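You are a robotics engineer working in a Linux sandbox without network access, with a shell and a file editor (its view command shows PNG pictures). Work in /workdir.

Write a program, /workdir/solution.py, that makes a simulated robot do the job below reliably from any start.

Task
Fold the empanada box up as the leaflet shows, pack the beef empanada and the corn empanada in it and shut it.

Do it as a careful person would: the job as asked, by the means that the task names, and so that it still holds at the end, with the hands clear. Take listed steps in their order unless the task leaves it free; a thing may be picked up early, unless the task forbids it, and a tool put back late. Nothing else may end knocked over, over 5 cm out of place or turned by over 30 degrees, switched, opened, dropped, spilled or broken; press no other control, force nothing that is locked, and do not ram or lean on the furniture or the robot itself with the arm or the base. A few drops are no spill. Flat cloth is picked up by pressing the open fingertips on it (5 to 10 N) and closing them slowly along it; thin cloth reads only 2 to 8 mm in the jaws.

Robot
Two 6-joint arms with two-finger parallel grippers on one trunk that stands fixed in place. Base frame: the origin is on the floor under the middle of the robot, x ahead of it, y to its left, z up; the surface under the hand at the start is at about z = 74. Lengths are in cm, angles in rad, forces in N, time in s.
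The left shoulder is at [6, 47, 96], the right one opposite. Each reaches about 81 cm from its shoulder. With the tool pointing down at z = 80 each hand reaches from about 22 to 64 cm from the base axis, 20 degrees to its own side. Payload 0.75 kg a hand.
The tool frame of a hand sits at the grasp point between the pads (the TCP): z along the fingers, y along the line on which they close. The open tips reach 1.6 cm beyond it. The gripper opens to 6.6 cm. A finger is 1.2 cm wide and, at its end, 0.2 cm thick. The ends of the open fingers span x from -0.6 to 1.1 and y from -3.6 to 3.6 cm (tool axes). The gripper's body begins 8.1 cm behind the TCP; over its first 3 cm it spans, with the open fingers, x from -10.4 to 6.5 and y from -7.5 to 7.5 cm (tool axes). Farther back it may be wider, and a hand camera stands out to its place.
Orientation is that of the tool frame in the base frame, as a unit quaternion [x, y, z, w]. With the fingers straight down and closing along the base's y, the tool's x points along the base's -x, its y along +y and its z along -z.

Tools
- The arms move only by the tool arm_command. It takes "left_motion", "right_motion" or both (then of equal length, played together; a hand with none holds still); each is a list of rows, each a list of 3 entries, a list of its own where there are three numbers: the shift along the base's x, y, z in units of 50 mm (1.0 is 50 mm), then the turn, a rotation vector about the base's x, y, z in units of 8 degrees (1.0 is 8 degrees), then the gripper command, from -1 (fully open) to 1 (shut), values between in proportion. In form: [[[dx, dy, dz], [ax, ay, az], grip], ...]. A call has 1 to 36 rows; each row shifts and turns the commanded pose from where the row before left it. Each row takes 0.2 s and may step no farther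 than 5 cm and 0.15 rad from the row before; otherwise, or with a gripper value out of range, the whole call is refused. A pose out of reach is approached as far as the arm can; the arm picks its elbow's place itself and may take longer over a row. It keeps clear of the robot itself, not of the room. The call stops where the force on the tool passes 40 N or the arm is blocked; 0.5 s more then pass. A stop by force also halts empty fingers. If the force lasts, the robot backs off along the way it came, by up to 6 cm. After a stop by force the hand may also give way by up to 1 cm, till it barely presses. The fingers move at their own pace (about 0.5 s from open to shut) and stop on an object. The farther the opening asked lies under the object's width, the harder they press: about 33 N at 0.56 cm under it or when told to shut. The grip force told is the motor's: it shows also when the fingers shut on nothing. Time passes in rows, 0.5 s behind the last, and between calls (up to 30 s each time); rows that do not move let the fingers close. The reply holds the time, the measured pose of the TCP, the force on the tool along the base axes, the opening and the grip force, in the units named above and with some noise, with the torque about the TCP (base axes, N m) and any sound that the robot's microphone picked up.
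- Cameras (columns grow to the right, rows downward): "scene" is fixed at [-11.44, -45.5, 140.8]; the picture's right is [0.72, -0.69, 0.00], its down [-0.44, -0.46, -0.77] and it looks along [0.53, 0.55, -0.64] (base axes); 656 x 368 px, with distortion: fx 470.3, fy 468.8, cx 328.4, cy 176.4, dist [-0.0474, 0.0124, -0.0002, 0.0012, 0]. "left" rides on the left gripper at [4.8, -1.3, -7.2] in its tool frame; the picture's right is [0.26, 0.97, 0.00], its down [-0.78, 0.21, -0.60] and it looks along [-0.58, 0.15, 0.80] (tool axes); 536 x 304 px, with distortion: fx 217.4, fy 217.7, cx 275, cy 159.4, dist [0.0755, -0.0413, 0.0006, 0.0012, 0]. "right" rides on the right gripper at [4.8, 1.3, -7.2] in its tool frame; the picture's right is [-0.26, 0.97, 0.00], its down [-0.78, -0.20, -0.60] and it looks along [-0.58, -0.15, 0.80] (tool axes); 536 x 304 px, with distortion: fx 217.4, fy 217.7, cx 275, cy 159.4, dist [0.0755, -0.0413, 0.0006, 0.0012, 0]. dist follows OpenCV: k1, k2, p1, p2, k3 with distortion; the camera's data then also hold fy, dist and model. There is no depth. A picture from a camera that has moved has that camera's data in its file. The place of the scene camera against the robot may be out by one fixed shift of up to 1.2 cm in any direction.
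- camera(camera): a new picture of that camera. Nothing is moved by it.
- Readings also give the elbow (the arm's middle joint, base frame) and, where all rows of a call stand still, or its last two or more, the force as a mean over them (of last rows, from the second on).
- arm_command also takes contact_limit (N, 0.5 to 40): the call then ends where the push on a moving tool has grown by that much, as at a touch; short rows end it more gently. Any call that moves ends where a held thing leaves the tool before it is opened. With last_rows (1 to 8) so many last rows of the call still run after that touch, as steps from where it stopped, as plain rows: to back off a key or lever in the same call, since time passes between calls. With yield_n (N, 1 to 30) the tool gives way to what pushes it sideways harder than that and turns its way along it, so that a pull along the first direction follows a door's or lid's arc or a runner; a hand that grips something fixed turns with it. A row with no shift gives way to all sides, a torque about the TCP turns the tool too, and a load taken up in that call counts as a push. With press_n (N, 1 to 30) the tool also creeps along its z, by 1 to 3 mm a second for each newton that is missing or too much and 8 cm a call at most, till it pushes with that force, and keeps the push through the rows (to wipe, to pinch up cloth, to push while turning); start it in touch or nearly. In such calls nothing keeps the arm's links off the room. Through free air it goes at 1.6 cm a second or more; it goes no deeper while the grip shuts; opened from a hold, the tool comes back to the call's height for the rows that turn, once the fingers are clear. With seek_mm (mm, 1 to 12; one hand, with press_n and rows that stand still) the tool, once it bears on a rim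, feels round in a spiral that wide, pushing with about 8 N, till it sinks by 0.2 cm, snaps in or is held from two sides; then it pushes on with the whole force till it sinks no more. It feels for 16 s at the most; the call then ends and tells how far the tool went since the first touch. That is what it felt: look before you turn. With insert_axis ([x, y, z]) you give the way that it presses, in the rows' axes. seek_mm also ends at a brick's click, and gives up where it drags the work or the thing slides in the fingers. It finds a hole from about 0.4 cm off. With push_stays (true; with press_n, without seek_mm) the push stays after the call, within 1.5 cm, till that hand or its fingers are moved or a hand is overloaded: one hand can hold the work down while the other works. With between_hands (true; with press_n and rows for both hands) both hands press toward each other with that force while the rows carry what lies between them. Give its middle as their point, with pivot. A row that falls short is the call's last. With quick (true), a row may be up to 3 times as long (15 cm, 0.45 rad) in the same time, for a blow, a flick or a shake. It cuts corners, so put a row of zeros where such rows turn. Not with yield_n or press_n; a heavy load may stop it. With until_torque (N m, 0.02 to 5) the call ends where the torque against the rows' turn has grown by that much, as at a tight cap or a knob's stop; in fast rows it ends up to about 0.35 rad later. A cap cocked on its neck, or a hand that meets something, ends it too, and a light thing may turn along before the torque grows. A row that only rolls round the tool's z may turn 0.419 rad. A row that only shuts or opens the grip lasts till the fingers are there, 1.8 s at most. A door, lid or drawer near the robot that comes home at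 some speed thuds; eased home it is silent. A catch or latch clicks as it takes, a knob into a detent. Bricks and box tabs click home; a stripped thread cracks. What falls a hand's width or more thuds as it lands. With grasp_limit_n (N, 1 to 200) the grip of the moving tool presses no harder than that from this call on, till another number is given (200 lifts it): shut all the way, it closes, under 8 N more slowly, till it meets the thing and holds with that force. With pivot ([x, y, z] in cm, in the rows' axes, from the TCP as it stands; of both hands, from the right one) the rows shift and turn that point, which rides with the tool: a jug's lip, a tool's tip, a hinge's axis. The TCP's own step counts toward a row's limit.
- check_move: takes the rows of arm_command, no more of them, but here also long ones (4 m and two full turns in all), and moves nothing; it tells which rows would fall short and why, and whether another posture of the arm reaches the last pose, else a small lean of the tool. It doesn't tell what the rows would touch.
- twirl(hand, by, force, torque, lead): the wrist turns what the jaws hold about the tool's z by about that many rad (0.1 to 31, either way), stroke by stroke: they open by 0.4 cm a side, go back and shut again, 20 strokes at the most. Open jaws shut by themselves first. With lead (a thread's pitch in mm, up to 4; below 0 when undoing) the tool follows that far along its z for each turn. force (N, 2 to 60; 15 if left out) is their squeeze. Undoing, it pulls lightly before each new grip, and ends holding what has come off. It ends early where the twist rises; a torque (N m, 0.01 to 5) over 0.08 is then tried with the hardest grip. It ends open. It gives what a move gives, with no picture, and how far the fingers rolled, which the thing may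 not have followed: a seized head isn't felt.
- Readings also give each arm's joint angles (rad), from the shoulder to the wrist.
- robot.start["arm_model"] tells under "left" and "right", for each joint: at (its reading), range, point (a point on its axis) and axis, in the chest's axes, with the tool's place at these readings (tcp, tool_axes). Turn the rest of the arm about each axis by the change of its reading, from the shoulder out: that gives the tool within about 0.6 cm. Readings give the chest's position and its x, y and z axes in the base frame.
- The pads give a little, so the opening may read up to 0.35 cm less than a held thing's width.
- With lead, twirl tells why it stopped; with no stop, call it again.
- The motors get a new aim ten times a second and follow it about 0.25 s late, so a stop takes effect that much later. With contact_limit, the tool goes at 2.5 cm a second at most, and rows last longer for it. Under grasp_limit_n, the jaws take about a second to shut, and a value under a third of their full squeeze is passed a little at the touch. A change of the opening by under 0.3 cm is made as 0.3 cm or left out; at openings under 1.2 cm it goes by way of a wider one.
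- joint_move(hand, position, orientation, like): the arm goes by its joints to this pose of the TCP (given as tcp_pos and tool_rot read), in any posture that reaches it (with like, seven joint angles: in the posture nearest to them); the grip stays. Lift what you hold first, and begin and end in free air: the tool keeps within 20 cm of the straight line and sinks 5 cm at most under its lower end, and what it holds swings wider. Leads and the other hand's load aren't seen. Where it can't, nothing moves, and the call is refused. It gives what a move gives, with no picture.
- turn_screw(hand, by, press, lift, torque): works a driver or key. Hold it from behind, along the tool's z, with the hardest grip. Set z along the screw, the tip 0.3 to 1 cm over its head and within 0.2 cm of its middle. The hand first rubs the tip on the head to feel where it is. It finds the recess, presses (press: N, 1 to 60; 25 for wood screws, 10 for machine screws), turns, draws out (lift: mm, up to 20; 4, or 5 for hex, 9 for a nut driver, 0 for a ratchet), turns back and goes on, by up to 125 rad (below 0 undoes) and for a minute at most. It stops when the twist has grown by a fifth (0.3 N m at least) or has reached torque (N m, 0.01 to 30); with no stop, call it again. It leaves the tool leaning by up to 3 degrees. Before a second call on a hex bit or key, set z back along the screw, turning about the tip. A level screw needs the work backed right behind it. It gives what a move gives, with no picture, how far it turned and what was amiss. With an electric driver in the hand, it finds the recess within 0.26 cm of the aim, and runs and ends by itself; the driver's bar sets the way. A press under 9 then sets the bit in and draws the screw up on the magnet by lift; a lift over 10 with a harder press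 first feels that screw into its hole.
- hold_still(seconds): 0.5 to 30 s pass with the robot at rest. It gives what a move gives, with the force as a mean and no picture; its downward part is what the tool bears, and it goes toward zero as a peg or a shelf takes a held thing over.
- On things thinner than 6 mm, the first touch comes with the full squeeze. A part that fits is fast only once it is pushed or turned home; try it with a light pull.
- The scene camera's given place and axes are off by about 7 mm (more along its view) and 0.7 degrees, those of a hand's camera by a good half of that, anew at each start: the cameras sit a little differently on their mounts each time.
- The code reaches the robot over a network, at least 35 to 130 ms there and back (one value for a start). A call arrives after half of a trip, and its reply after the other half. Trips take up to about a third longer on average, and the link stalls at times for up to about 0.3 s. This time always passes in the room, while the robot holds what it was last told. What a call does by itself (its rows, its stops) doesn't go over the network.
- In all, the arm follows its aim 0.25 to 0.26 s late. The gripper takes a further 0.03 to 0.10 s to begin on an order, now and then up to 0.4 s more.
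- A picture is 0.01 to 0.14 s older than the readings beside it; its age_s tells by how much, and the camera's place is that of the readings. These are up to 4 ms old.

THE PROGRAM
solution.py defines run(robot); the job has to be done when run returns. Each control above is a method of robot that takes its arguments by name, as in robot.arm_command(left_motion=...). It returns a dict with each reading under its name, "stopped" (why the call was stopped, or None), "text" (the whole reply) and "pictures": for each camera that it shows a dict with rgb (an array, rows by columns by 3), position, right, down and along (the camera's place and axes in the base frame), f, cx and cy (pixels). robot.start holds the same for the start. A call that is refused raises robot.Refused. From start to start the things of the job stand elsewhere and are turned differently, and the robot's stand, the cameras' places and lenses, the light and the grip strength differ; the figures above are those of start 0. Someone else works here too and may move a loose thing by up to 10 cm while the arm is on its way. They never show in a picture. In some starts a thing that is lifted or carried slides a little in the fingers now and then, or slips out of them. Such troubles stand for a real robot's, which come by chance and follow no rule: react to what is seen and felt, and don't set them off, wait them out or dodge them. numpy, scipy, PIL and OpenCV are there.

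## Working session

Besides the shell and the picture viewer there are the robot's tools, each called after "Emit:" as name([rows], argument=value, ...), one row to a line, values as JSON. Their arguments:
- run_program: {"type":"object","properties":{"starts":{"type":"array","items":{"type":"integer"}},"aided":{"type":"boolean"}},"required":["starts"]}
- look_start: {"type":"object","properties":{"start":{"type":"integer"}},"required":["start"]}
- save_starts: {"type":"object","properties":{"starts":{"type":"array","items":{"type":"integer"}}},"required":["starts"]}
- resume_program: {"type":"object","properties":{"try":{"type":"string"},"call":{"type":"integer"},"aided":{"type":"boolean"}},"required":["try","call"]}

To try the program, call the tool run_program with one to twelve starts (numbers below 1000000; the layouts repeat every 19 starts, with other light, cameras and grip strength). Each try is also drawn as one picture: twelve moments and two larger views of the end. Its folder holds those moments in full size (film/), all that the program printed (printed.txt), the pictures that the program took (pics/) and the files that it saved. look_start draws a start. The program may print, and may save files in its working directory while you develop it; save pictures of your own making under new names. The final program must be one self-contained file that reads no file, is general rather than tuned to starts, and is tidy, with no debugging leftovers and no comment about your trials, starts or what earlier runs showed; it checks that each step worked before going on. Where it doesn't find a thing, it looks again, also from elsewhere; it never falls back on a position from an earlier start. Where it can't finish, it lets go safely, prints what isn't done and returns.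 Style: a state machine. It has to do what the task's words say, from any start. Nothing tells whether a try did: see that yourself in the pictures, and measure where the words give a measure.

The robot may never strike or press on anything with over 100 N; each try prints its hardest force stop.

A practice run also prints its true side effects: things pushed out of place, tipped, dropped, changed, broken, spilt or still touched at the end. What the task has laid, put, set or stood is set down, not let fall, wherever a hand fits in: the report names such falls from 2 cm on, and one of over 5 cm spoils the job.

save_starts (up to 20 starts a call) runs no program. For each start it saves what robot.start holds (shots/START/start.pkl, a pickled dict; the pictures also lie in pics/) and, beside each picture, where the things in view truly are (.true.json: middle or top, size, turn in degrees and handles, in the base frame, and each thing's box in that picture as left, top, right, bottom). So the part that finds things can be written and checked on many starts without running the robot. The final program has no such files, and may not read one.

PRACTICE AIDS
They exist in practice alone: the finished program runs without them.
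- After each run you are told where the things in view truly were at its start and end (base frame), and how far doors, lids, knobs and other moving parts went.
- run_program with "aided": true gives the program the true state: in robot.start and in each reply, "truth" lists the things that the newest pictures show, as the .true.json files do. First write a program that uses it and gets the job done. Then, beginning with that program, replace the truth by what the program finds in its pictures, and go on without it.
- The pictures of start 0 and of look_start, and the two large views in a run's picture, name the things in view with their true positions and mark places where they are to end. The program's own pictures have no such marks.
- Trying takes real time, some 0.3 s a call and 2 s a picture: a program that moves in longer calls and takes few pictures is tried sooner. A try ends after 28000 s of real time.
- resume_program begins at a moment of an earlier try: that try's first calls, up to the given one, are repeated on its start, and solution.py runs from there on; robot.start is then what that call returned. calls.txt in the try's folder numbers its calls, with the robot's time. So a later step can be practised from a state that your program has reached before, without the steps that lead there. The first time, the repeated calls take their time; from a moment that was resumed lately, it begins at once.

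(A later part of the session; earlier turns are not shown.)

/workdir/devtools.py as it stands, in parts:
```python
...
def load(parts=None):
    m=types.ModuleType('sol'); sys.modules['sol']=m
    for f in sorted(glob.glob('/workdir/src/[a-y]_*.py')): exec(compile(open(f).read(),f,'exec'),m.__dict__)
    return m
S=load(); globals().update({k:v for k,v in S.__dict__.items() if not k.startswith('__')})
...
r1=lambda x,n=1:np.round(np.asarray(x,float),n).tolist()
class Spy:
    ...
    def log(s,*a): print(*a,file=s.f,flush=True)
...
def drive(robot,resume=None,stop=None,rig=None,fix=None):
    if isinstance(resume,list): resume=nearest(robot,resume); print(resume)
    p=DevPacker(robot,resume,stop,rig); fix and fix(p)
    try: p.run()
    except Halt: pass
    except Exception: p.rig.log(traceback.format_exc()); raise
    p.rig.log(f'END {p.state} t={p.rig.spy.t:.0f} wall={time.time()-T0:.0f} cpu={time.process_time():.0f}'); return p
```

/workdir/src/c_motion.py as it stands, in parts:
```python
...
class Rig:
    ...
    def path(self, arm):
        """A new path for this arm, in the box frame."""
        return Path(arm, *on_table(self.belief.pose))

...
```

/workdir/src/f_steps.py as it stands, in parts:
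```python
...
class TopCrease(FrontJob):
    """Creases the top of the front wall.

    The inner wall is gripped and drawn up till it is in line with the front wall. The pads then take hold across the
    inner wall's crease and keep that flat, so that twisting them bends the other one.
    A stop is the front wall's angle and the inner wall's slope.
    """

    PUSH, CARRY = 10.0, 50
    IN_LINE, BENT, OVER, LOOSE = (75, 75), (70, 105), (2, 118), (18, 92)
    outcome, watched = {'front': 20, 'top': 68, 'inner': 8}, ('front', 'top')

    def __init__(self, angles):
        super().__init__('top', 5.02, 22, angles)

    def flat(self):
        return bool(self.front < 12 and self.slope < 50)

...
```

```bash
cd /workdir; grep -v " fit \|JUMP" runs/064_start9/log.txt | cut -c1-175
```

```text
== 193 front t=665 wall=1055 cpu=1
MOVE left grip [-8.2, -3.5, 1.8] to [34.0, 16.6],-186 in 5
195 CHECK_BOX err[-0.3, 0.3],0.4  | 38.6,24.4,-177 B=-1.2 L=0.9 S+=82 S-=82 Ef+=72 Ef-=72 Eb+=90 Eb-=90 cpu0
196 move_box |l e[-0.12,0.02,0.03] 0.2 F[-1,1,6] o0.19/33 | 38.5,24.3,-176 B=0 L=0 S-=89
197 move_box |l e[-0.02,-0.11,0.17] 0.2 F[-2,2,2] o0.19/33 | 34.1,16.2,173 
198 move_box |l e[-0.08,0.15,0.26] 0.2 F[-0,-0,-2] | 34.1,16.2,173 S-=82
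201 INSPECT err[-0.1, 0.2],0.6  | 34.1,16.2,173  cpu1
JOB TopCrease top 0.74 left (0, 0, 1, 22) hold ([0.0, 3.5], 40) at [34.0, 16.4],174 cpu4
205 CHECK_BOX err[-0.1, 0.3],0.7  | 34.1,16.2,173  cpu0
206 take_hold |r e[-0.02,-0.02,0.07] 0.2 F[2,8,10] | 34.1,16.3,173 
207 take_hold |r e[0.04,0.15,0.07] 1.3 F[-4,-9,18] | 34.0,16.2,174 
208 take_hold |r e[0.03,0.14,0.06] 1.2 F[2,3,26] | 34.0,16.2,174 
210 CHECK_BOX err[-0.0, 0.1],-0.2  | 34.0,16.2,174  cpu0
211 touch_down |l e[0.28,-0.1,0] 0.5 F[4,-3,10] | 34.0,16.2,174 
212 lift_edge |l e[0.28,0.44,0.26] 1.2 F[1,-8,4] |r e[-0.01,0.11,0.04] 1.0 F[1,10,29] | 34.0,16.2,174 T=40 I=16
213 take_edge |l e[0.16,0.03,0.08] 0.2 F[-0,-0,2] |r e[0.01,0.11,0.07] 1.0 F[3,4,26] | 34.0,16.2,174 F=0.6 T=16 I=2.5
214 take_edge |l e[-0.25,0.23,0.22] 0.6 F[1,1,3] o0.19/33 | 34.0,16.2,174 F=2.0 T=36 I=17
215 perform |l e[0,-0.34,-0.27] 0.6 F[-3,-3,-8] o0.19/33 | 34.0,16.3,174 t1 F=70 T=8 I=-1.6 B=0.5 S+=75 S-=75 Ef+=83 Ef-=83
216 perform |l e[-0.17,-0.66,0.19] 0.5 F[-0,-5,8] o0.22/33 | 33.9,16.3,174 F=69 T=10 I=-2.3 B=0 S-=74 Ef+=82 Ef-=82
217 perform |l e[-0.2,-0.14,0.33] 0.5 F[4,-3,5] o0.22/33 | 33.9,16.3,174 F=2.2 T=107 I=9 Ef+=72 Ef-=72
218 wait 34.0,16.3,174 F=1.7 T=109 I=8
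219 perform |l e[-0.06,0.09,0.14] 0.2 F[0,1,-2] o3.02/0 | 34.0,16.3,174 F=14 T=64 I=5.1
221 run |r e[-0.03,-0.11,0.2] 0.4 F[-3,-6,-4] | 34.1,16.4,174 
225 INSPECT err[-0.3, 0.3],0.2 S+~82(75) S-~82(74) | 34.1,16.4,174 Fl=0.8 cpu2
== 225 front t=765 wall=1260 cpu=7
JOB FrontRoll front 0.75 left (0, 0, 1, 38) hold ([0.0, 3.5], 40) at [33.8, 16.7],174 cpu0
229 CHECK_BOX err[-0.1, 0.1],-0.3 S+~82(75) S-~82(74) | 34.1,16.4,174  cpu0
230 take_hold |r e[-0.07,-0.06,0.07] 0.2 F[3,7,10] | 34.1,16.5,174 
231 take_hold |r e[-0.02,0.07,0.09] 1.4 F[-3,-4,20] | 34.0,16.5,174 
232 take_hold |r e[-0.02,0.07,0.09] 1.2 F[-0,-4,24] | 34.0,16.4,174 
234 CHECK_BOX err[0.1, 0.3],-0.4 S+~82(75) S-~82(74) | 34.0,16.4,174  cpu0
235 touch_down |l e[0.09,-0.1,0.03] 0.2 F[4,-0,7] | 34.0,16.4,174 
236 perform |l e[0.04,0.1,0.36] 0.7 F[2,-7,3] | 34.0,16.4,174 F=88 T=54 I=4.3 S+=74 Ef+=102 Ef-=102
237 perform |l e[0.38,0.38,0.43] 1.0 F[3,-3,3] o4.78/0 | 34.0,16.4,174 F=93 T=66 I=10 S+=82 S-=82 Ef+=114 Ef-=114
238 perform |l e[0.26,0.28,0.21] 0.6 F[-2,-4,3] o5.09/1 | 34.0,16.4,174 F=89 T=65 I=5.4 Ef+=100 Ef-=100
239 perform |l e[0.31,0.23,0.35] 0.9 F[4,-3,3] o4.8/0 | 34.0,16.4,174 F=91 T=71 I=16 S+=86 S-=86 Ef+=103 Ef-=103
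240 perform |l e[0.28,0.16,0.16] 0.6 F[-1,-2,2] o4.85/1 | 34.0,16.4,174 F=88 T=68 I=6 Ef+=92 Ef-=92
241 perform |l e[0.28,0.18,0.03] 0.7 F[3,-2,2] o4.51/0 | 34.0,16.4,174 F=89 T=87 I=9 S+=89 S-=89 Ef+=93 Ef-=94
242 perform |l e[0.25,-0.02,-0.12] 0.4 F[3,-2,5] o4.2/0 | 34.0,16.4,174 F=88 T=97 I=14 S+=90 S-=90 Ef+=91 Ef-=91
243 STOP at key 10 stopped in row 11 (left hand): the held thing left the tool; the commanded pose is now the measured one 34.0,16.4,174 F=89 T=98 I=43 Ef+=90 Ef-=90
244 perform |l e[0.06,0.31,-0.09] 0.5 F[-1,1,6] o2.78/1 | 34.0,16.2,174 I=53
245 perform |l e[0.06,0.42,0.04] 0.4 F[3,-3,4] o3.34/2 | 34.0,16.2,174 I=49
246 perform |l e[0.03,0.4,0.02] 0.7 F[-4,5,-6] o0.82/29 | 34.0,16.1,174 F=90 T=73 I=108 S+=88 S-=88
247 perform |l e[0.02,0.45,0.02] 0.4 F[-5,4,-4] o0.86/31 | 34.0,16.1,174 T=72 I=109
248 perform |l e[0.03,0.34,-0.04] 0.6 F[2,-3,1] o0.86/30 | 34.0,16.1,174 T=80 I=100 S+=89 S-=89 heard: click, click
249 perform |l e[0.16,-0.01,-0.17] 0.5 F[-3,3,-3] o2.95/0 | 34.0,16.1,174 F=89 I=99
250 perform |l e[0.05,-0.07,-0.06] 0.2 F[-1,-0,-2] | 34.0,16.1,174 
254 run |r e[-0.05,0.04,-0.08] 0.2 F[-3,-7,-4] | 34.0,16.2,174 
260 INSPECT err[0.1, 0.1],0.3  | 34.0,16.2,174  cpu1
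== 260 front t=843 wall=1415 cpu=10
== 260 lid t=843 wall=1415 cpu=10
END lid t=843 wall=1415 cpu=10
```

```bash
cd /workdir && sed -i 's/IN_LINE, BENT, OVER, LOOSE = (75, 75), (70, 105), (2, 118), (18, 92)/IN_LINE, BENT, OVER, LOOSE = (70, 70), (66, 102), (2, 126), (16, 92)/' src/f_steps.py && cat > solution.py <<'E'
import sys; sys.path.insert(0,'/workdir')
from devtools import *
S.TopCrease.PUSH=14.0
def run(robot): drive(robot,resume=[('063_start2',189),('063_start3',205),('063_start9',191),('063_start11',217),('063_start14',201),('063_start17',213)],stop=lambda p:p.state=='lid' or p.troubles['front']>1)
E
cat > lg <<'E'
#!/bin/bash
# lg RUN [from-regex]: terse log
grep -v " fit \|JUMP\|take_hold\|CHECK_BOX\|move_box\| run |\|let_go" /workdir/runs/$1*/log.txt | sed -n "/${2:-.}/,\$p" | sed 's/ (the readings are from after the stop); the commanded pose is now the measured one//g; s/; the commanded pose is now the measured one//g' | cut -c1-${W:-165}
E
chmod +x lg
```

```text
(no output)
```

Emit:
resume_program(try="063_start9", call=191, aided=true)

```text
start 9: the program ran to its end; ended at 838 s after 64 calls; force stops 0; side effects: none; picture: runs/065_start9/film.png
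truly, at the start (base frame, cm): empanada box middle [37.9, 21.7, 74.1], turned 163.0 degrees; beef empanada middle [48.5, -19.5, 76.1], turned 9.0 degrees; empanada box inside top [37.8, 21.5, 74.3], turned 163.0 degrees; corn empanada middle [48.8, -29.5, 76.1], turned -6.0 degrees; empanada box lid flap middle [29.7, -5.4, 74.1], turned to 0.0 degrees (shut 90.0, open 0.0); empanada box left lid wing middle [41.2, 0.2, 74.1], turned to 0.0 degrees (shut 90.0, open 0.0); empanada box lid middle [32.3, 3.1, 74.1], turned to 0.0 degrees (shut 90.0, open 0.0); serving board middle [48.6, -24.5, 74.4], turned 2.0 degrees; empanada box right lid wing middle [23.2, 5.6, 74.1], turned to 0.0 degrees (shut 90.0, open 0.0); empanada box right side middle [27.9, 24.7, 74.1], turned to 0.0 degrees (shut 90.0, open 0.0); empanada box back wall middle [35.0, 12.1, 74.1], turned to -0.0 degrees (shut 90.0, open 0.0); empanada box front wall middle [40.7, 31.2, 74.1], turned to -0.0 degrees (shut 90.0, open 0.0); empanada box left side middle [47.8, 18.7, 74.1], turned to 0.0 degrees (shut 90.0, open 0.0); empanada box right back ear middle [25.1, 15.2, 74.1], turned to 0.0 degrees (shut 90.0, open 0.0); empanada box wall top middle [41.5, 33.6, 74.1], turned to -0.0 degrees (shut 90.0, open 0.0); empanada box right front ear middle [30.8, 34.4, 74.1], turned to -0.0 degrees (shut 90.0, open 0.0)
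truly, at the end (base frame, cm): empanada box middle [32.6, 20.5, 74.1], turned -177.0 degrees; beef empanada middle [48.5, -19.5, 76.1], turned 9.0 degrees; empanada box inside top [32.6, 20.3, 74.3], turned -177.0 degrees; corn empanada middle [48.8, -29.5, 76.1], turned -6.0 degrees; empanada box right side middle [24.4, 20.0, 76.4], turned to 88.8 degrees (shut 90.0, open 0.0); empanada box wall top middle [32.2, 27.8, 78.7], turned to 80.4 degrees (shut 90.0, open 0.0); empanada box inner wall middle [32.2, 27.4, 76.5], turned to 98.5 degrees (shut 90.0, open 0.0); empanada box front wall middle [32.2, 28.1, 76.4], turned to 89.4 degrees (shut 90.0, open 0.0); empanada box right back ear middle [27.4, 12.8, 76.4], turned to 89.7 degrees (shut 90.0, open 0.0); empanada box left side middle [40.8, 21.0, 76.4], turned to 88.8 degrees (shut 90.0, open 0.0); empanada box back wall middle [33.2, 10.6, 74.2], turned to 0.0 degrees (shut 90.0, open 0.0); empanada box left back ear middle [38.7, 13.5, 76.4], turned to 89.9 degrees (shut 90.0, open 0.0); empanada box right lid wing middle [24.4, 0.3, 74.2], turned to 0.1 degrees (shut 90.0, open 0.0); empanada box lid middle [33.8, 1.2, 74.2], turned to -0.0 degrees (shut 90.0, open 0.0); serving board middle [48.6, -24.5, 74.4], turned 2.0 degrees; empanada box left lid wing middle [43.2, 1.5, 74.2], turned to 0.2 degrees (shut 90.0, open 0.0)
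truly, parts that move: empanada box lid flap turns from 90 (shut) to 0 (open) degrees: 0 at the start, 0 to 0.8 on the way, 0.8 at the end; empanada box left lid wing turns from 90 (shut) to 0 (open) degrees: 0 at the start, 0 to 0.2 on the way, 0.2 at the end; empanada box lid turns from 90 (shut) to 0 (open) degrees: 0 at the start, -0.3 to 0.9 on the way, -0 at the end; empanada box right lid wing turns from 90 (shut) to 0 (open) degrees: 0 at the start, 0 to 0.1 on the way, 0.1 at the end; empanada box right side turns from 90 (shut) to 0 (open) degrees: 0 at the start, 0 to 90 on the way, 88.8 at the end; empanada box back wall turns from 90 (shut) to 0 (open) degrees: -0 at the start, -1.2 to 1.7 on the way, 0 at the end; empanada box front wall turns from 90 (shut) to 0 (open) degrees: -0 at the start, -0 to 92.4 on the way, 89.4 at the end; empanada box left side turns from 90 (shut) to 0 (open) degrees: 0 at the start, 0 to 90 on the way, 88.8 at the end
('063_start9', 191)
```

```bash
cd /workdir; ./lg 065
```

```text
== 193 front t=665 wall=2 cpu=0
MOVE left grip [-8.2, -3.5, 1.8] to [32.5, 20.6],-176 in 5
201 INSPECT err[-0.2, 0.2],0.6  | 32.6,20.4,-177  cpu1
JOB TopCrease top 0.64 left (0, 0, 1, 22) hold ([0.0, 5.0], 40) at [32.4, 20.6],-176 cpu4
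211 touch_down |l e[0.21,-0.03,0.02] 0.4 F[3,-4,13] | 32.3,20.1,-177 
212 lift_edge |l e[0.34,0.9,0.26] 1.8 F[-1,-9,4] |r e[0.15,0.28,0.05] 1.2 F[3,13,29] | 32.3,20.1,-176 T=13 I=51
213 take_edge |l e[0.25,-0.04,0.03] 0.4 F[-0,-0,2] |r e[0.16,0.28,0.07] 1.5 F[3,2,26] | 32.3,20.1,-176 T=0 I=22
214 take_edge |l e[-0.12,0.25,0.11] 0.4 F[2,1,3] o0.19/33 | 32.3,20.1,-176 F=4.4 T=8 I=42
215 perform |l e[-0.03,-0.24,-0.07] 0.6 F[-5,-2,-7] o0.19/33 | 32.3,20.1,-176 z0.2 t2 F=63 T=-1.8 I=8 B=1.7 S+=75 S-=75 Ef+=81 Ef-=81
216 perform |l e[-0.23,-0.29,0.04] 0.6 F[3,-5,6] o0.22/33 | 32.3,20.1,-176 F=67 I=10 B=0 S+=74 S-=74 Ef+=82 Ef-=82
217 perform |l e[-0.25,-0.04,0.4] 0.4 F[1,-2,6] o0.26/33 | 32.3,20.1,-176 F=4.8 T=106 I=20 S+=75 S-=75 Ef+=77 Ef-=77
218 wait 32.3,20.1,-176 F=4.2 T=108 Ef+=78 Ef-=78
219 perform |l e[0.05,0.09,0.07] 0.1 F[-0,1,-3] o3.05/0 | 32.3,20.1,-176 F=15 T=64 I=16 Ef+=72 Ef-=72
225 INSPECT err[-0.0, 0.0],-0.1 T~70(63) I~10(16) S+~82(75) S-~82(75) | 32.6,20.4,-176 T=63 cpu2
== 225 front t=765 wall=196 cpu=7
JOB FrontRoll front 0.64 left (0, 0, 1, 38) hold ([0.0, 5.0], 40) at [32.6, 20.4],-176 cpu0
235 touch_down |l e[0.02,-0.1,0.02] 0.4 F[5,-2,8] | 32.5,20.4,-176 
236 perform |l e[0.12,0.28,0.29] 1.0 F[2,-7,3] | 32.5,20.3,-176 F=90 T=49 I=17 Ef+=106 Ef-=106
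237 perform |l e[0.33,0.46,0.31] 1.0 F[1,-0,1] o4.85/1 | 32.5,20.3,-176 F=92 T=55 I=27 S+=81 S-=81 Ef+=111 Ef-=113
238 perform |l e[0.29,0.21,0.19] 0.7 F[-1,-2,1] o5.21/2 | 32.5,20.3,-176 F=86 T=58 I=23 Ef+=96 Ef-=97
239 perform |l e[0.29,0.21,0.03] 0.5 F[3,-2,3] o4.61/0 | 32.5,20.3,-176 F=88 T=66 I=31 S+=85 S-=85 Ef+=97 Ef-=98
240 perform |l e[0.38,0.14,0.05] 0.7 F[-1,-2,-0] o4.94/2 | 32.5,20.3,-176 F=85 T=62 I=23 S+=84 S-=84 Ef+=89 Ef-=89
241 perform |l e[0.29,0.11,-0.02] 0.6 F[3,-3,3] o4.63/0 | 32.5,20.3,-176 F=86 T=70 I=31 S+=86 S-=86 Ef+=92 Ef-=92
242 perform |l e[0.28,-0.01,-0.16] 0.5 F[2,-2,3] o4.34/0 | 32.5,20.3,-176 T=80 I=36 S+=88 S-=88 Ef+=89 Ef-=89
243 perform |l e[0.06,0.29,0.24] 0.7 F[-0,2,6] o2.83/2 | 32.5,20.3,-176 F=90 T=98 I=50 S+=90 S-=90 Ef+=90 Ef-=90
244 perform |l e[-0.09,0.31,0.25] 0.6 F[3,-2,7] o3.17/4 | 32.5,20.3,-176 
245 perform |l e[-0.07,0.2,0.29] 0.9 F[-1,2,-2] o0.82/31 | 32.5,20.3,-176 T=73 I=107 S+=88 S-=88
246 perform |l e[-0.07,0.25,0.26] 0.7 F[-3,3,-0] o0.86/32 | 32.5,20.3,-176 T=72 I=108
247 perform |l e[-0.11,0.17,0.22] 0.4 F[3,-3,2] o0.86/31 | 32.5,20.3,-176 T=80 I=100 S+=89 S-=89 heard: click, click
248 perform |l e[0.02,-0.07,0.15] 0.3 F[-3,2,-3] o2.95/0 | 32.5,20.3,-176 F=89 I=98
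249 perform |l e[-0,-0.08,-0.02] 0.3 F[-1,0,-2] | 32.5,20.3,-176 
255 INSPECT err[0.0, 0.2],0.7  | 32.6,20.5,-177  cpu1
== 255 front t=838 wall=328 cpu=9
== 255 lid t=838 wall=328 cpu=9
END lid t=838 wall=328 cpu=9
```

```bash
cd /workdir && sed -i 's/    PUSH, CARRY = 10.0, 50/    PUSH, CARRY = 11.0, 50/' src/f_steps.py; grep -h "W[+-]=" runs/063_start11/log.txt | sed 's/|.*|//' | cut -c1-110 | tail -22; grep -h "W[+-]=" runs/062_start0/log.txt | sed 's/|.*|//' | cut -c1-110 | tail -14; python3 - <<'E'
import sys,glob,pickle; sys.path.insert(0,'/workdir')
from devtools import *
last=None
for f in sorted(glob.glob('runs/063_start3/v*.pkl')):
    T=pickle.load(open(f,'rb'))['T']; b=T.get('serving board'); 
    if b and (b['centre'],b['yaw'])!=last: last=(b['centre'],b['yaw']); print(f,last,T['empanada box']['centre'],T['empanada box']['yaw'])
E
grep -n "^MOVE\|^JOB\|^!!" runs/063_start3/log.txt | cut -c1-120 | sed -n '12,30p'
```

```text
461 perform  37.3,21.4,170 Fl=45 W-=31
462 perform  37.3,21.4,170 L=40 Fl=16 W-=126
463 wait 37.3,21.4,170 B=1.0 L=38 Fl=15 W-=127
464 perform  37.3,21.4,170 B=0 L=39 Fl=28 W-=75
491 perform  37.3,21.4,170 B=0.9 L=42 Fl=20 W-=172
493 perform  37.3,21.4,170 B=0 Fl=28 W-=97
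504 move_box  42.3,25.5,178 B=-0.6 S-=90 Ef-=87 W-=96
524 perform  42.3,25.5,178 L=39 W+=31
525 perform  42.3,25.5,178 Fl=4.5 W+=126
526 wait 42.3,25.5,178 Fl=3.6 W+=127
527 perform  42.3,25.5,178 Fl=16 W+=76
555 perform  42.4,25.5,178 L=46 W+=172
557 perform  42.4,25.5,178 B=0 W+=97
694 move_box  28.0,-9.5,-22 z3.6 t25 F=36 B=25 L=32 W+=93
695 move_box  35.3,-5.6,17 z2.0 t16 B=22 L=26 W+=90
329 perform  36.9,23.5,176 L=48 Fl=17 W+=126
330 wait 36.9,23.5,176 Fl=14 W+=127
331 perform  36.9,23.5,176 B=0.5 L=49 Fl=26 W+=76
343 STOP at key 6 stopped in row 7 (right hand): the held thing left the tool; the commanded pose is now the m
344 perform  37.0,23.4,176 L=53 Fl=21 W+=172
346 perform  37.0,23.4,176 B=0 L=49 Fl=26 W+=100
368 perform  35.8,21.4,167 L=49 W-=30
369 perform  35.8,21.4,167 L=46 Fl=7 W-=126
370 wait 35.8,21.4,167 T=81 B=2.2 L=44 Fl=5.3 W-=127
371 perform  35.8,21.4,167 B=0 L=47 Fl=17 W-=75
386 STOP at key 7 stopped in row 8 (right hand): the held thing left the tool; the commanded pose is now the m
387 perform  35.9,21.3,167 L=51 W-=172
389 perform  35.9,21.2,166 L=46 W-=100
522 perform  34.9,8.1,-3 B=91 L=92 Fl=88 S+=90 Eb+=94 W+=99
runs/063_start3/v003_scene.pkl ([43.5, -6.8, 74.4], -115.0) [48.4, 34.2, 74.1] -9.0
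runs/063_start3/v079_right.pkl ([43.9, -8.7, 74.4], -107.0) [29.6, 19.1, 74.2] -3.0
runs/063_start3/v095_left.pkl ([43.9, -8.8, 74.4], -107.0) [29.5, 19.3, 74.2] -3.0
156:JOB Ear front ear- 1.00 left (0, -1) hold ([-3.3, 19.5], 31) at [38.4, 29.3],146 cpu0
171:JOB Ear back ear- 0.75 left (0, 1) hold ([-3.3, 22.4], -18) at [38.5, 29.3],146 cpu0
186:JOB Ear back ear+ 0.63 left (0, 1) hold ([-3.3, 22.4], -18) at [38.7, 29.5],146 cpu0
202:MOVE left grip [-8.2, -3.5, 1.8] to [34.1, 13.8],307 in 20
211:JOB LidLift lid 0.59 left (-3.5, 0, -1, 22) hold ([-0.0, -0.8], 40) at [34.5, 13.7],-53 cpu6
230:MOVE left grip [-8.2, -3.5, 1.8] to [32.7, 17.7],-173 in 14
239:JOB FrontRoll top 0.59 left (0, 0, 1, 22) hold ([0.0, 5.0], 31) at [32.7, 17.6],-173 cpu6
284:JOB FrontRoll top 0.59 left (0, 0, 1, 22) hold ([0.0, 5.0], 31) at [32.5, 17.9],-173 cpu0
319:JOB FrontRoll top 0.59 left (0, 0, 1, 22) hold ([0.0, 5.0], 31) at [33.3, 17.9],-174 cpu0
354:JOB FrontRoll top 0.59 left (0, 0, 1, 22) hold ([0.0, 5.0], 31) at [33.7, 17.7],-175 cpu0
370:!! front: Trouble stopped in row 6 (left hand): the force on the tool passed its limit at 40 N (the readings are fro
379:JOB FrontRoll top 0.59 left (0, 0, 1, 22) hold ([0.0, 5.0], 31) at [33.7, 16.9],-175 cpu0
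394:!! front: Trouble stopped in row 6 (left hand): the force on the tool passed its limit at 40 N (the readings are fro
403:JOB FrontRoll top 0.59 left (0, 0, 1, 22) hold ([0.0, 5.0], 31) at [33.7, 16.5],-175 cpu0
419:!! front: Trouble stopped in row 6 (left hand): the force on the tool passed its limit at 45 N (the readings are fro
428:JOB FrontRoll top 0.59 left (0, 0, 1, 22) hold ([0.0, 5.0], 31) at [33.5, 16.3],-175 cpu0
442:!! front: Trouble stopped in row 9 (left hand): the force on the tool passed its limit at 46 N (the readings are fro
451:JOB FrontRoll top 0.58 left (0, 0, 1, 22) hold ([0.0, 5.0], 31) at [33.9, 15.9],-176 cpu0
466:!! front: Trouble stopped in row 5 (left hand): the force on the tool passed its limit at 48 N (the readings are fro
```

```bash
cd /workdir && sed -n '/^== 3[0-9] sides/,/^== [6-9][0-9]/p' runs/063_start3/log.txt | grep -v " fit \|JUMP" | cut -c1-150 | head -42; cat src/h_move.py
```

```text
# ---------------------------------------------------------------- moving the box about

CENTROID = vec([[0, 6.4, 0]])
TRUNK_RADIUS, DRAG_FORCE, REGRIP = 17.0, 20.0, 40.0


class Handle:
    """A way to take the box along: pressing on a flat panel, or gripping a standing side."""

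    def __init__(self, hand, point, R, pivot, pressed, cost):
        self.hand, self.point, self.R, self.pivot, self.pressed, self.cost = hand, point, R, pivot, pressed, cost

    def clear_of(self, standing):
        balls = hand_balls(self.point + np.outer((0, 5), UP) - self.R @ self.pivot, self.R, OPEN)[:, BODY]
        return (cKDTree(standing).query(balls)[0] - RADII[BODY]).min() > 1

    def box_pose(self, arm):
        """Where the box is while this arm has it by this handle."""
        axes = arm.pose()[1] @ self.R.T
        yaw = np.arctan2(axes[1, 0], axes[0, 0])
        return *(arm.point(self.pivot) - turn_z(yaw) @ self.point)[:2], yaw

    def usable(self, rig, poses):
        """At which box poses the arm reaches this handle and keeps clear of the room."""
        p = placed(poses, (self.point - self.R @ self.pivot)[None])[:, 0]
        R = turn_z(poses[:, 2]) @ self.R
        good = joint_margin(rig.belief.joints(self.hand, p, R, sag=False)) > 0.07
        balls = hand_balls(p[good], R[good], OPEN if self.pressed else 3.0)
        good[good] = ((rig.room.clearance(balls) - RADII).min(1) > 1.2) & (rig.room.inside_table(p[good]) > 4)
        return good


def handles(angles):
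    found = []
    for name in ('side+', 'side-'):
        if abs(deg(angles[INDEX[name]]) - 90) < 40:
            found += [Handle(hand, vec(HINGE[INDEX[name], 0], y, 1.8), tool_axes(leaning(EY, lean), side * EX), TIP,
                             False, abs(lean) / 3 + (hand == 'right') * 3)
                      for hand in SIGN for y in (3.5, -3.5) for lean in (0, 25, -25) for side in (1, -1)]
    standing = standing_points(angles)
    if found:
        return [handle for handle in found if handle.clear_of(standing)]
    holds = holds_on(lying_flat(angles, ('floor', 'back', 'lid', 'front', 'side+', 'side-')), standing)
    return [Handle('left', hold.spot, hold.R, hold.pivot, True, hold.lean / 3 + norm(hold.spot - CENTROID) / 2)
            for hold in holds[::7] if 0 < hold.lean < 30]


class Chart:
    """A grid of box poses round the present one, and which of them are free."""

    def __init__(self, rig, turning):
        self.rig, here = rig, rig.belief.pose
        poses = pose_grid(here, (30, 40, 3.7 * turning), (1.5, 2.0, rad(10)))
        poses = poses[np.abs(poses[:, 0, 0, 0] - 40) < 19][:, np.abs(poses[0, :, 0, 1] - 16) < 31]
        self.shape, self.poses = poses.shape[:3], poses.reshape(-1, 3)
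        self.start = norm(self.poses - here, axis=1).argmin()
        card = card_points(rig.belief.angles)[0][:len(EDGE_POINT[::2]):3]
        points = placed(self.poses, card)
        self.room = np.min([rig.room.flat_clearance(points[:, card[:, 2] < 4]).min(1),
                            rig.room.clearance(points[:, card[:, 2] > 3]).min(1, initial=99),
                            norm(points[..., :2], axis=-1).min(1) - TRUNK_RADIUS,
                            rig.room.inside_table(placed(self.poses, CENTROID))[:, 0] - 4], 0)
        self.free = self.room > min(1.2, self.room[self.start] - 0.1)
        index = np.arange(len(self.poses)).reshape(self.shape)
        links = [(index[tuple(slice(max(0, -k), n - max(0, k)) for k, n in zip(step, self.shape))].ravel(),
                  index[tuple(slice(max(0, k), n - max(0, -k)) for k, n in zip(step, self.shape))].ravel())
                 for step in np.argwhere(np.ones((3, 3, 3)))[:13] - 1]
        self.a, self.b = np.concatenate(links, 1)
        self.length = (norm((self.poses[self.a] - self.poses[self.b]) * [1, 1, 12], axis=1)
                       * (1 + 0.5 * np.clip(4 - self.room[self.a], 0, 4)))

    def search(self, ways):
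        """How far it is to each pose by these handles, changing between them as needed.

        The graph has one layer of poses with the box let go, and one for each handle.
        """
        count, edges = len(self.poses), []
        for layer, handle in enumerate(ways, 1):
            usable = self.free.copy()
            usable[usable] = handle.usable(self.rig, self.poses[usable])
            both, places = usable[self.a] & usable[self.b], np.flatnonzero(usable)
            edges += [(self.a[both] + layer * count, self.b[both] + layer * count, self.length[both]),
                      (places, places + layer * count, np.full(len(places), (handle.cost + REGRIP) / 2))]
        a, b, length = (np.concatenate(part) for part in zip(*edges))
        graph = coo_matrix((length, (a, b)), ((len(ways) + 1) * count,) * 2)
        costs, self.parents = dijkstra(graph, directed=False, indices=self.start, return_predecessors=True)
        return costs[:count]

    def first_leg(self, goal):
        """The number of the first handle on the way to a pose, and the poses along which it takes the box."""
        nodes = [goal]
        while nodes[0] != self.start:
            nodes.insert(0, self.parents[nodes[0]])
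        layers, places = np.divmod(nodes[1:], len(self.poses))
        return layers[0] - 1, self.poses[places[:(layers == 0).argmax()]]


def plan_move(rig, suits, least, home):
    """A handle and a route toward a pose that `suits` (a scoring function) better than `least`; None if there is none."""
    ways = [handle for handle in sorted(handles(rig.belief.angles), key=lambda handle: handle.cost)
            if not handle.pressed or handle.usable(rig, rig.belief.pose[None])[0]][:48]
    if not ways:
        return None
    chart = Chart(rig, not ways[0].pressed)
    away = chart.poses - home
    price = (chart.search(ways) / 500 + norm(away[:, :2], axis=1) / 100 + np.abs(wrap(away[:, 2])) / 5
             + np.clip(3 - chart.room, 0, 3) / 10)
    price[chart.start] = np.inf
    best, value = None, -np.inf
    for k in np.argsort(price)[:np.isfinite(price).sum()]:
        if 1 - price[k] <= value:
            break
        score = suits(chart.poses[k], max(least, value + price[k]))
        if score > least and score - price[k] > value:
            best, value = k, score - price[k]
    if best is None:
        return None
    way, route = chart.first_leg(best)
    return ways[way], route


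def move_box(rig, handle, route):
    arm, high = rig.arms[handle.hand], 3.5 if handle.pressed else 5.5
    park(rig, rig.arms[OTHER[handle.hand]])
    rig.approach(arm, handle.point + high * UP, handle.R, handle.pivot, OPEN)
    check_box(rig, arm)
    if handle.pressed:
        rig.play(rig.path(arm).to(handle.point + 0.6 * UP).to(handle.point, push=-DRAG_FORCE * UP, rows=3))
    else:
        rig.play(rig.path(arm).to(handle.point + 4 * UP, gap=4.0).to(handle.point, step=1.2).to(gap=0, rows=3))
        if not arm.holds_card():
            raise Trouble('the side is not in the fingers')
    route = route + np.linspace(1, 0, len(route))[:, None] * (rig.belief.pose - route[0])
    for _ in range(2):
        route[1:-1] = (route[:-2] + 2 * route[1:-1] + route[2:]) / 4
    path = Path(arm)
    for before, pose in zip(route, route[1:]):
        origin, axes = on_table(pose)
        push = handle.pressed * DRAG_FORCE * (0.22 * unit((pose - before) * [1, 1, 0]) - UP)
        path.to(origin + axes @ handle.point, axes @ handle.R, push=push, step=1.4)
    path.to(push=-0.7 * handle.pressed * DRAG_FORCE * UP, rows=3)
    try:
        rig.play(path, holding=not handle.pressed)
    finally:
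        rig.belief.expect_box(*handle.box_pose(arm), 1.0, 0.05)
    path = rig.path(arm) if handle.pressed else rig.path(arm).to(gap=3.0, rows=3)
    rig.play(path.by(high * UP, push=ZERO, rows=3).to(gap=OPEN))
```

```bash
cd /workdir && grep -v "JUMP" runs/063_start3/log.txt | sed -n '16,75p' | cut -c1-130 | grep -v " fit . ok"; python3 - <<'E'
import sys,glob,pickle; sys.path.insert(0,'/workdir')
from devtools import *
for f in sorted(glob.glob('runs/063_start3/v0[2-8]*.pkl'))[::3]:
    d=pickle.load(open(f,'rb')); b=d['truth'].get('serving board'); print(f[-14:],b and (b['centre'],b['yaw']),d['room'].board is not None and r1(d['room'].board*[1,1,57.3]))
E
```

```text
21 move_box |l e[-0.4,-0.07,-0.15] 0.5 F[-5,1,25] o6.49/0 | 48.4,34.2,-9 
22 move_box |l e[-0.26,-0.08,-0.14] 0.4 F[4,-1,5] | 43.8,23.8,-7 
23 move_box |l e[-0.04,-0.18,0.06] 0.3 F[-0,-0,-3] | 43.7,23.8,-7 
26 INSPECT err[-0.0, -0.7],-0.7  | 43.7,23.8,-7  cpu1
MOVE left press [-0.0, 5.0, 0.3] to [43.7, 21.1],-8 in 2
28 CHECK_BOX err[-0.1, -0.7],-0.7  | 43.7,23.8,-7  cpu0
29 move_box |l e[-0.41,0.05,-0.11] 0.6 F[-6,3,26] o6.49/0 | 43.7,23.8,-7 
30 move_box |l e[0.1,0.73,-0.1] 0.9 F[-6,6,18] o6.49/0 | 44.3,22.5,-7 
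31 move_box |l e[0.18,-0.07,0.21] 0.3 F[2,-1,-3] | 44.3,22.4,-7 
34 INSPECT err[-0.0, -0.7],-0.5  | 44.3,22.4,-7  cpu1
MOVE left press [-0.0, 5.0, 0.3] to [42.8, 21.7],-7 in 2
36 CHECK_BOX err[-0.1, -0.7],-0.3  | 44.3,22.4,-7  cpu0
37 move_box |l e[-0.26,-0.03,-0.14] 0.4 F[-3,2,24] | 44.3,22.4,-7 
38 move_box |l e[-0.28,0.21,-0.14] 0.6 F[1,1,8] | 42.9,22.6,-7 
39 move_box |l e[-0.04,-0.06,0.12] 0.2 F[-0,0,-3] | 42.9,22.6,-7 
42 INSPECT err[-0.0, -0.6],-0.7  | 42.9,22.6,-7  cpu1
JOB SideStart front ear- 0.39 right (0, 0, -1, 26, 28) hold ([-3.3, -0.8], -18) at [42.9, 22.0],-8 cpu11
44 CHECK_BOX err[-0.1, -0.6],-0.9  | 42.9,22.6,-7  cpu0
45 run |l e[-0.27,0.07,-0.1] 0.4 F[-4,4,30] | 42.9,22.6,-7 
47 CHECK_BOX err[-0.2, -0.6],-0.3  | 42.9,22.6,-7  cpu0
48 touch_down |r e[-0.17,-0.05,0.17] 0.2 F[-0,-4,9] | 42.9,22.6,-7 
49 lift_edge |r e[-0.11,0.67,0.45] 2.1 F[-2,-13,6] |l e[-0.23,0.09,-0.1] 0.4 F[-6,7,31] | 42.9,22.6,-7 Ef-=51
50 let_down |r e[0.16,0.05,0.13] 0.3 F[0,2,1] |l e[-0.24,0.06,-0.1] 0.3 F[-6,3,28] | 42.9,22.6,-7 Ef-=22
51 perform |r e[0.07,0.07,0.15] 0.4 F[1,-6,1] o0.2/30 | 42.9,22.6,-7 Ef-=56
52 perform |r e[0.19,0.02,0.21] 0.8 F[-3,6,-3] o0.2/30 | 43.0,22.6,-7 S-=16 Ef-=57
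53 perform |r e[-0.2,-0.02,0.18] 0.5 F[3,10,2] | 43.0,22.6,-7 S-=2.6 Ef-=0
54 wait 43.0,22.6,-7 
55 perform |r e[0.15,0.07,0.29] 0.6 F[0,0,-3] | 43.0,22.6,-7 S-=10 Ef-=9
57 run |l e[-0.12,0.08,0.14] 0.3 F[-0,1,-3] | 43.0,22.6,-7 
60 INSPECT err[0.1, -0.6],-0.5  | 43.0,22.6,-7  cpu1
== 60 sides t=164 wall=228 cpu=27
MOVE left press [-0.0, 5.0, 0.3] to [29.6, 22.0],-7 in 12
62 CHECK_BOX err[-0.0, -0.6],-0.5  | 43.0,22.6,-7  cpu0
63 move_box |l e[-0.46,0.21,-0.12] 0.8 F[-2,1,23] | 43.0,22.6,-7 
64 move_box |l e[0.05,0.53,-0.05] 1.0 F[-2,7,24] o6.49/0 | 31.7,22.5,-6 Ef-=10
65 move_box |l e[-0.16,-0.1,-0.16] 0.1 F[-1,0,-3] | 31.6,22.4,-6 
68 INSPECT err[-0.2, -0.4],-0.8  | 31.6,22.4,-6  cpu1
MOVE left press [-0.0, 5.0, 0.3] to [28.4, 18.0],-7 in 3
70 CHECK_BOX err[-0.2, -0.4],-0.7  | 31.6,22.4,-6  cpu0
71 move_box |l e[-0.43,0.25,-0.15] 1.0 F[-3,1,30] | 31.6,22.4,-6 
72 move_box |l e[0.21,0.45,-0.13] 0.9 F[2,7,16] o6.49/0 | 29.7,19.1,-3 
73 move_box |l e[-0.05,-0.14,0.07] 0.2 F[0,0,-3] | 29.6,19.1,-3 
/v020_left.pkl None [42.9, -7.6, 64.3]
/v028_left.pkl None [42.9, -7.6, 64.3]
/v036_left.pkl None [42.9, -7.6, 64.3]
/v044_left.pkl None [42.9, -7.6, 64.3]
v060_scene.pkl ([43.5, -6.8, 74.4], -115.0) [42.9, -7.6, 64.3]
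v068_scene.pkl None [42.9, -7.6, 64.3]
v076_scene.pkl None [42.9, -7.6, 64.3]
```

```bash
cd /workdir && cat > solution.py <<'E'
import sys; sys.path.insert(0,'/workdir')
from devtools import *
def run(robot): drive(robot,stop=lambda p:sum(p.troubles.values())>=4)
E
timeout 200 python3 mock.py 7 2>&1 | tail -3 | cut -c1-250; df -h /workdir | tail -1; du -sh runs
```

```text
7 done 1219s 511c 116p cpu49 Sil0.8 Fol1.0 M Sir1.0 M Fol0.8 Eal1.0 Eal1.0 Eal1.0 Eal1.0 M Tol0.6 Frl0.6 M Lir1.0 M Wir0.8 Wir1.0 M Wir1.0 Wir0.9 M Flr0.9 M Bal1.0 Par1.0 Par1.0 Shl0.8
/dev/vda        252G  5.3G   76G   7% /
3.7G	runs
```

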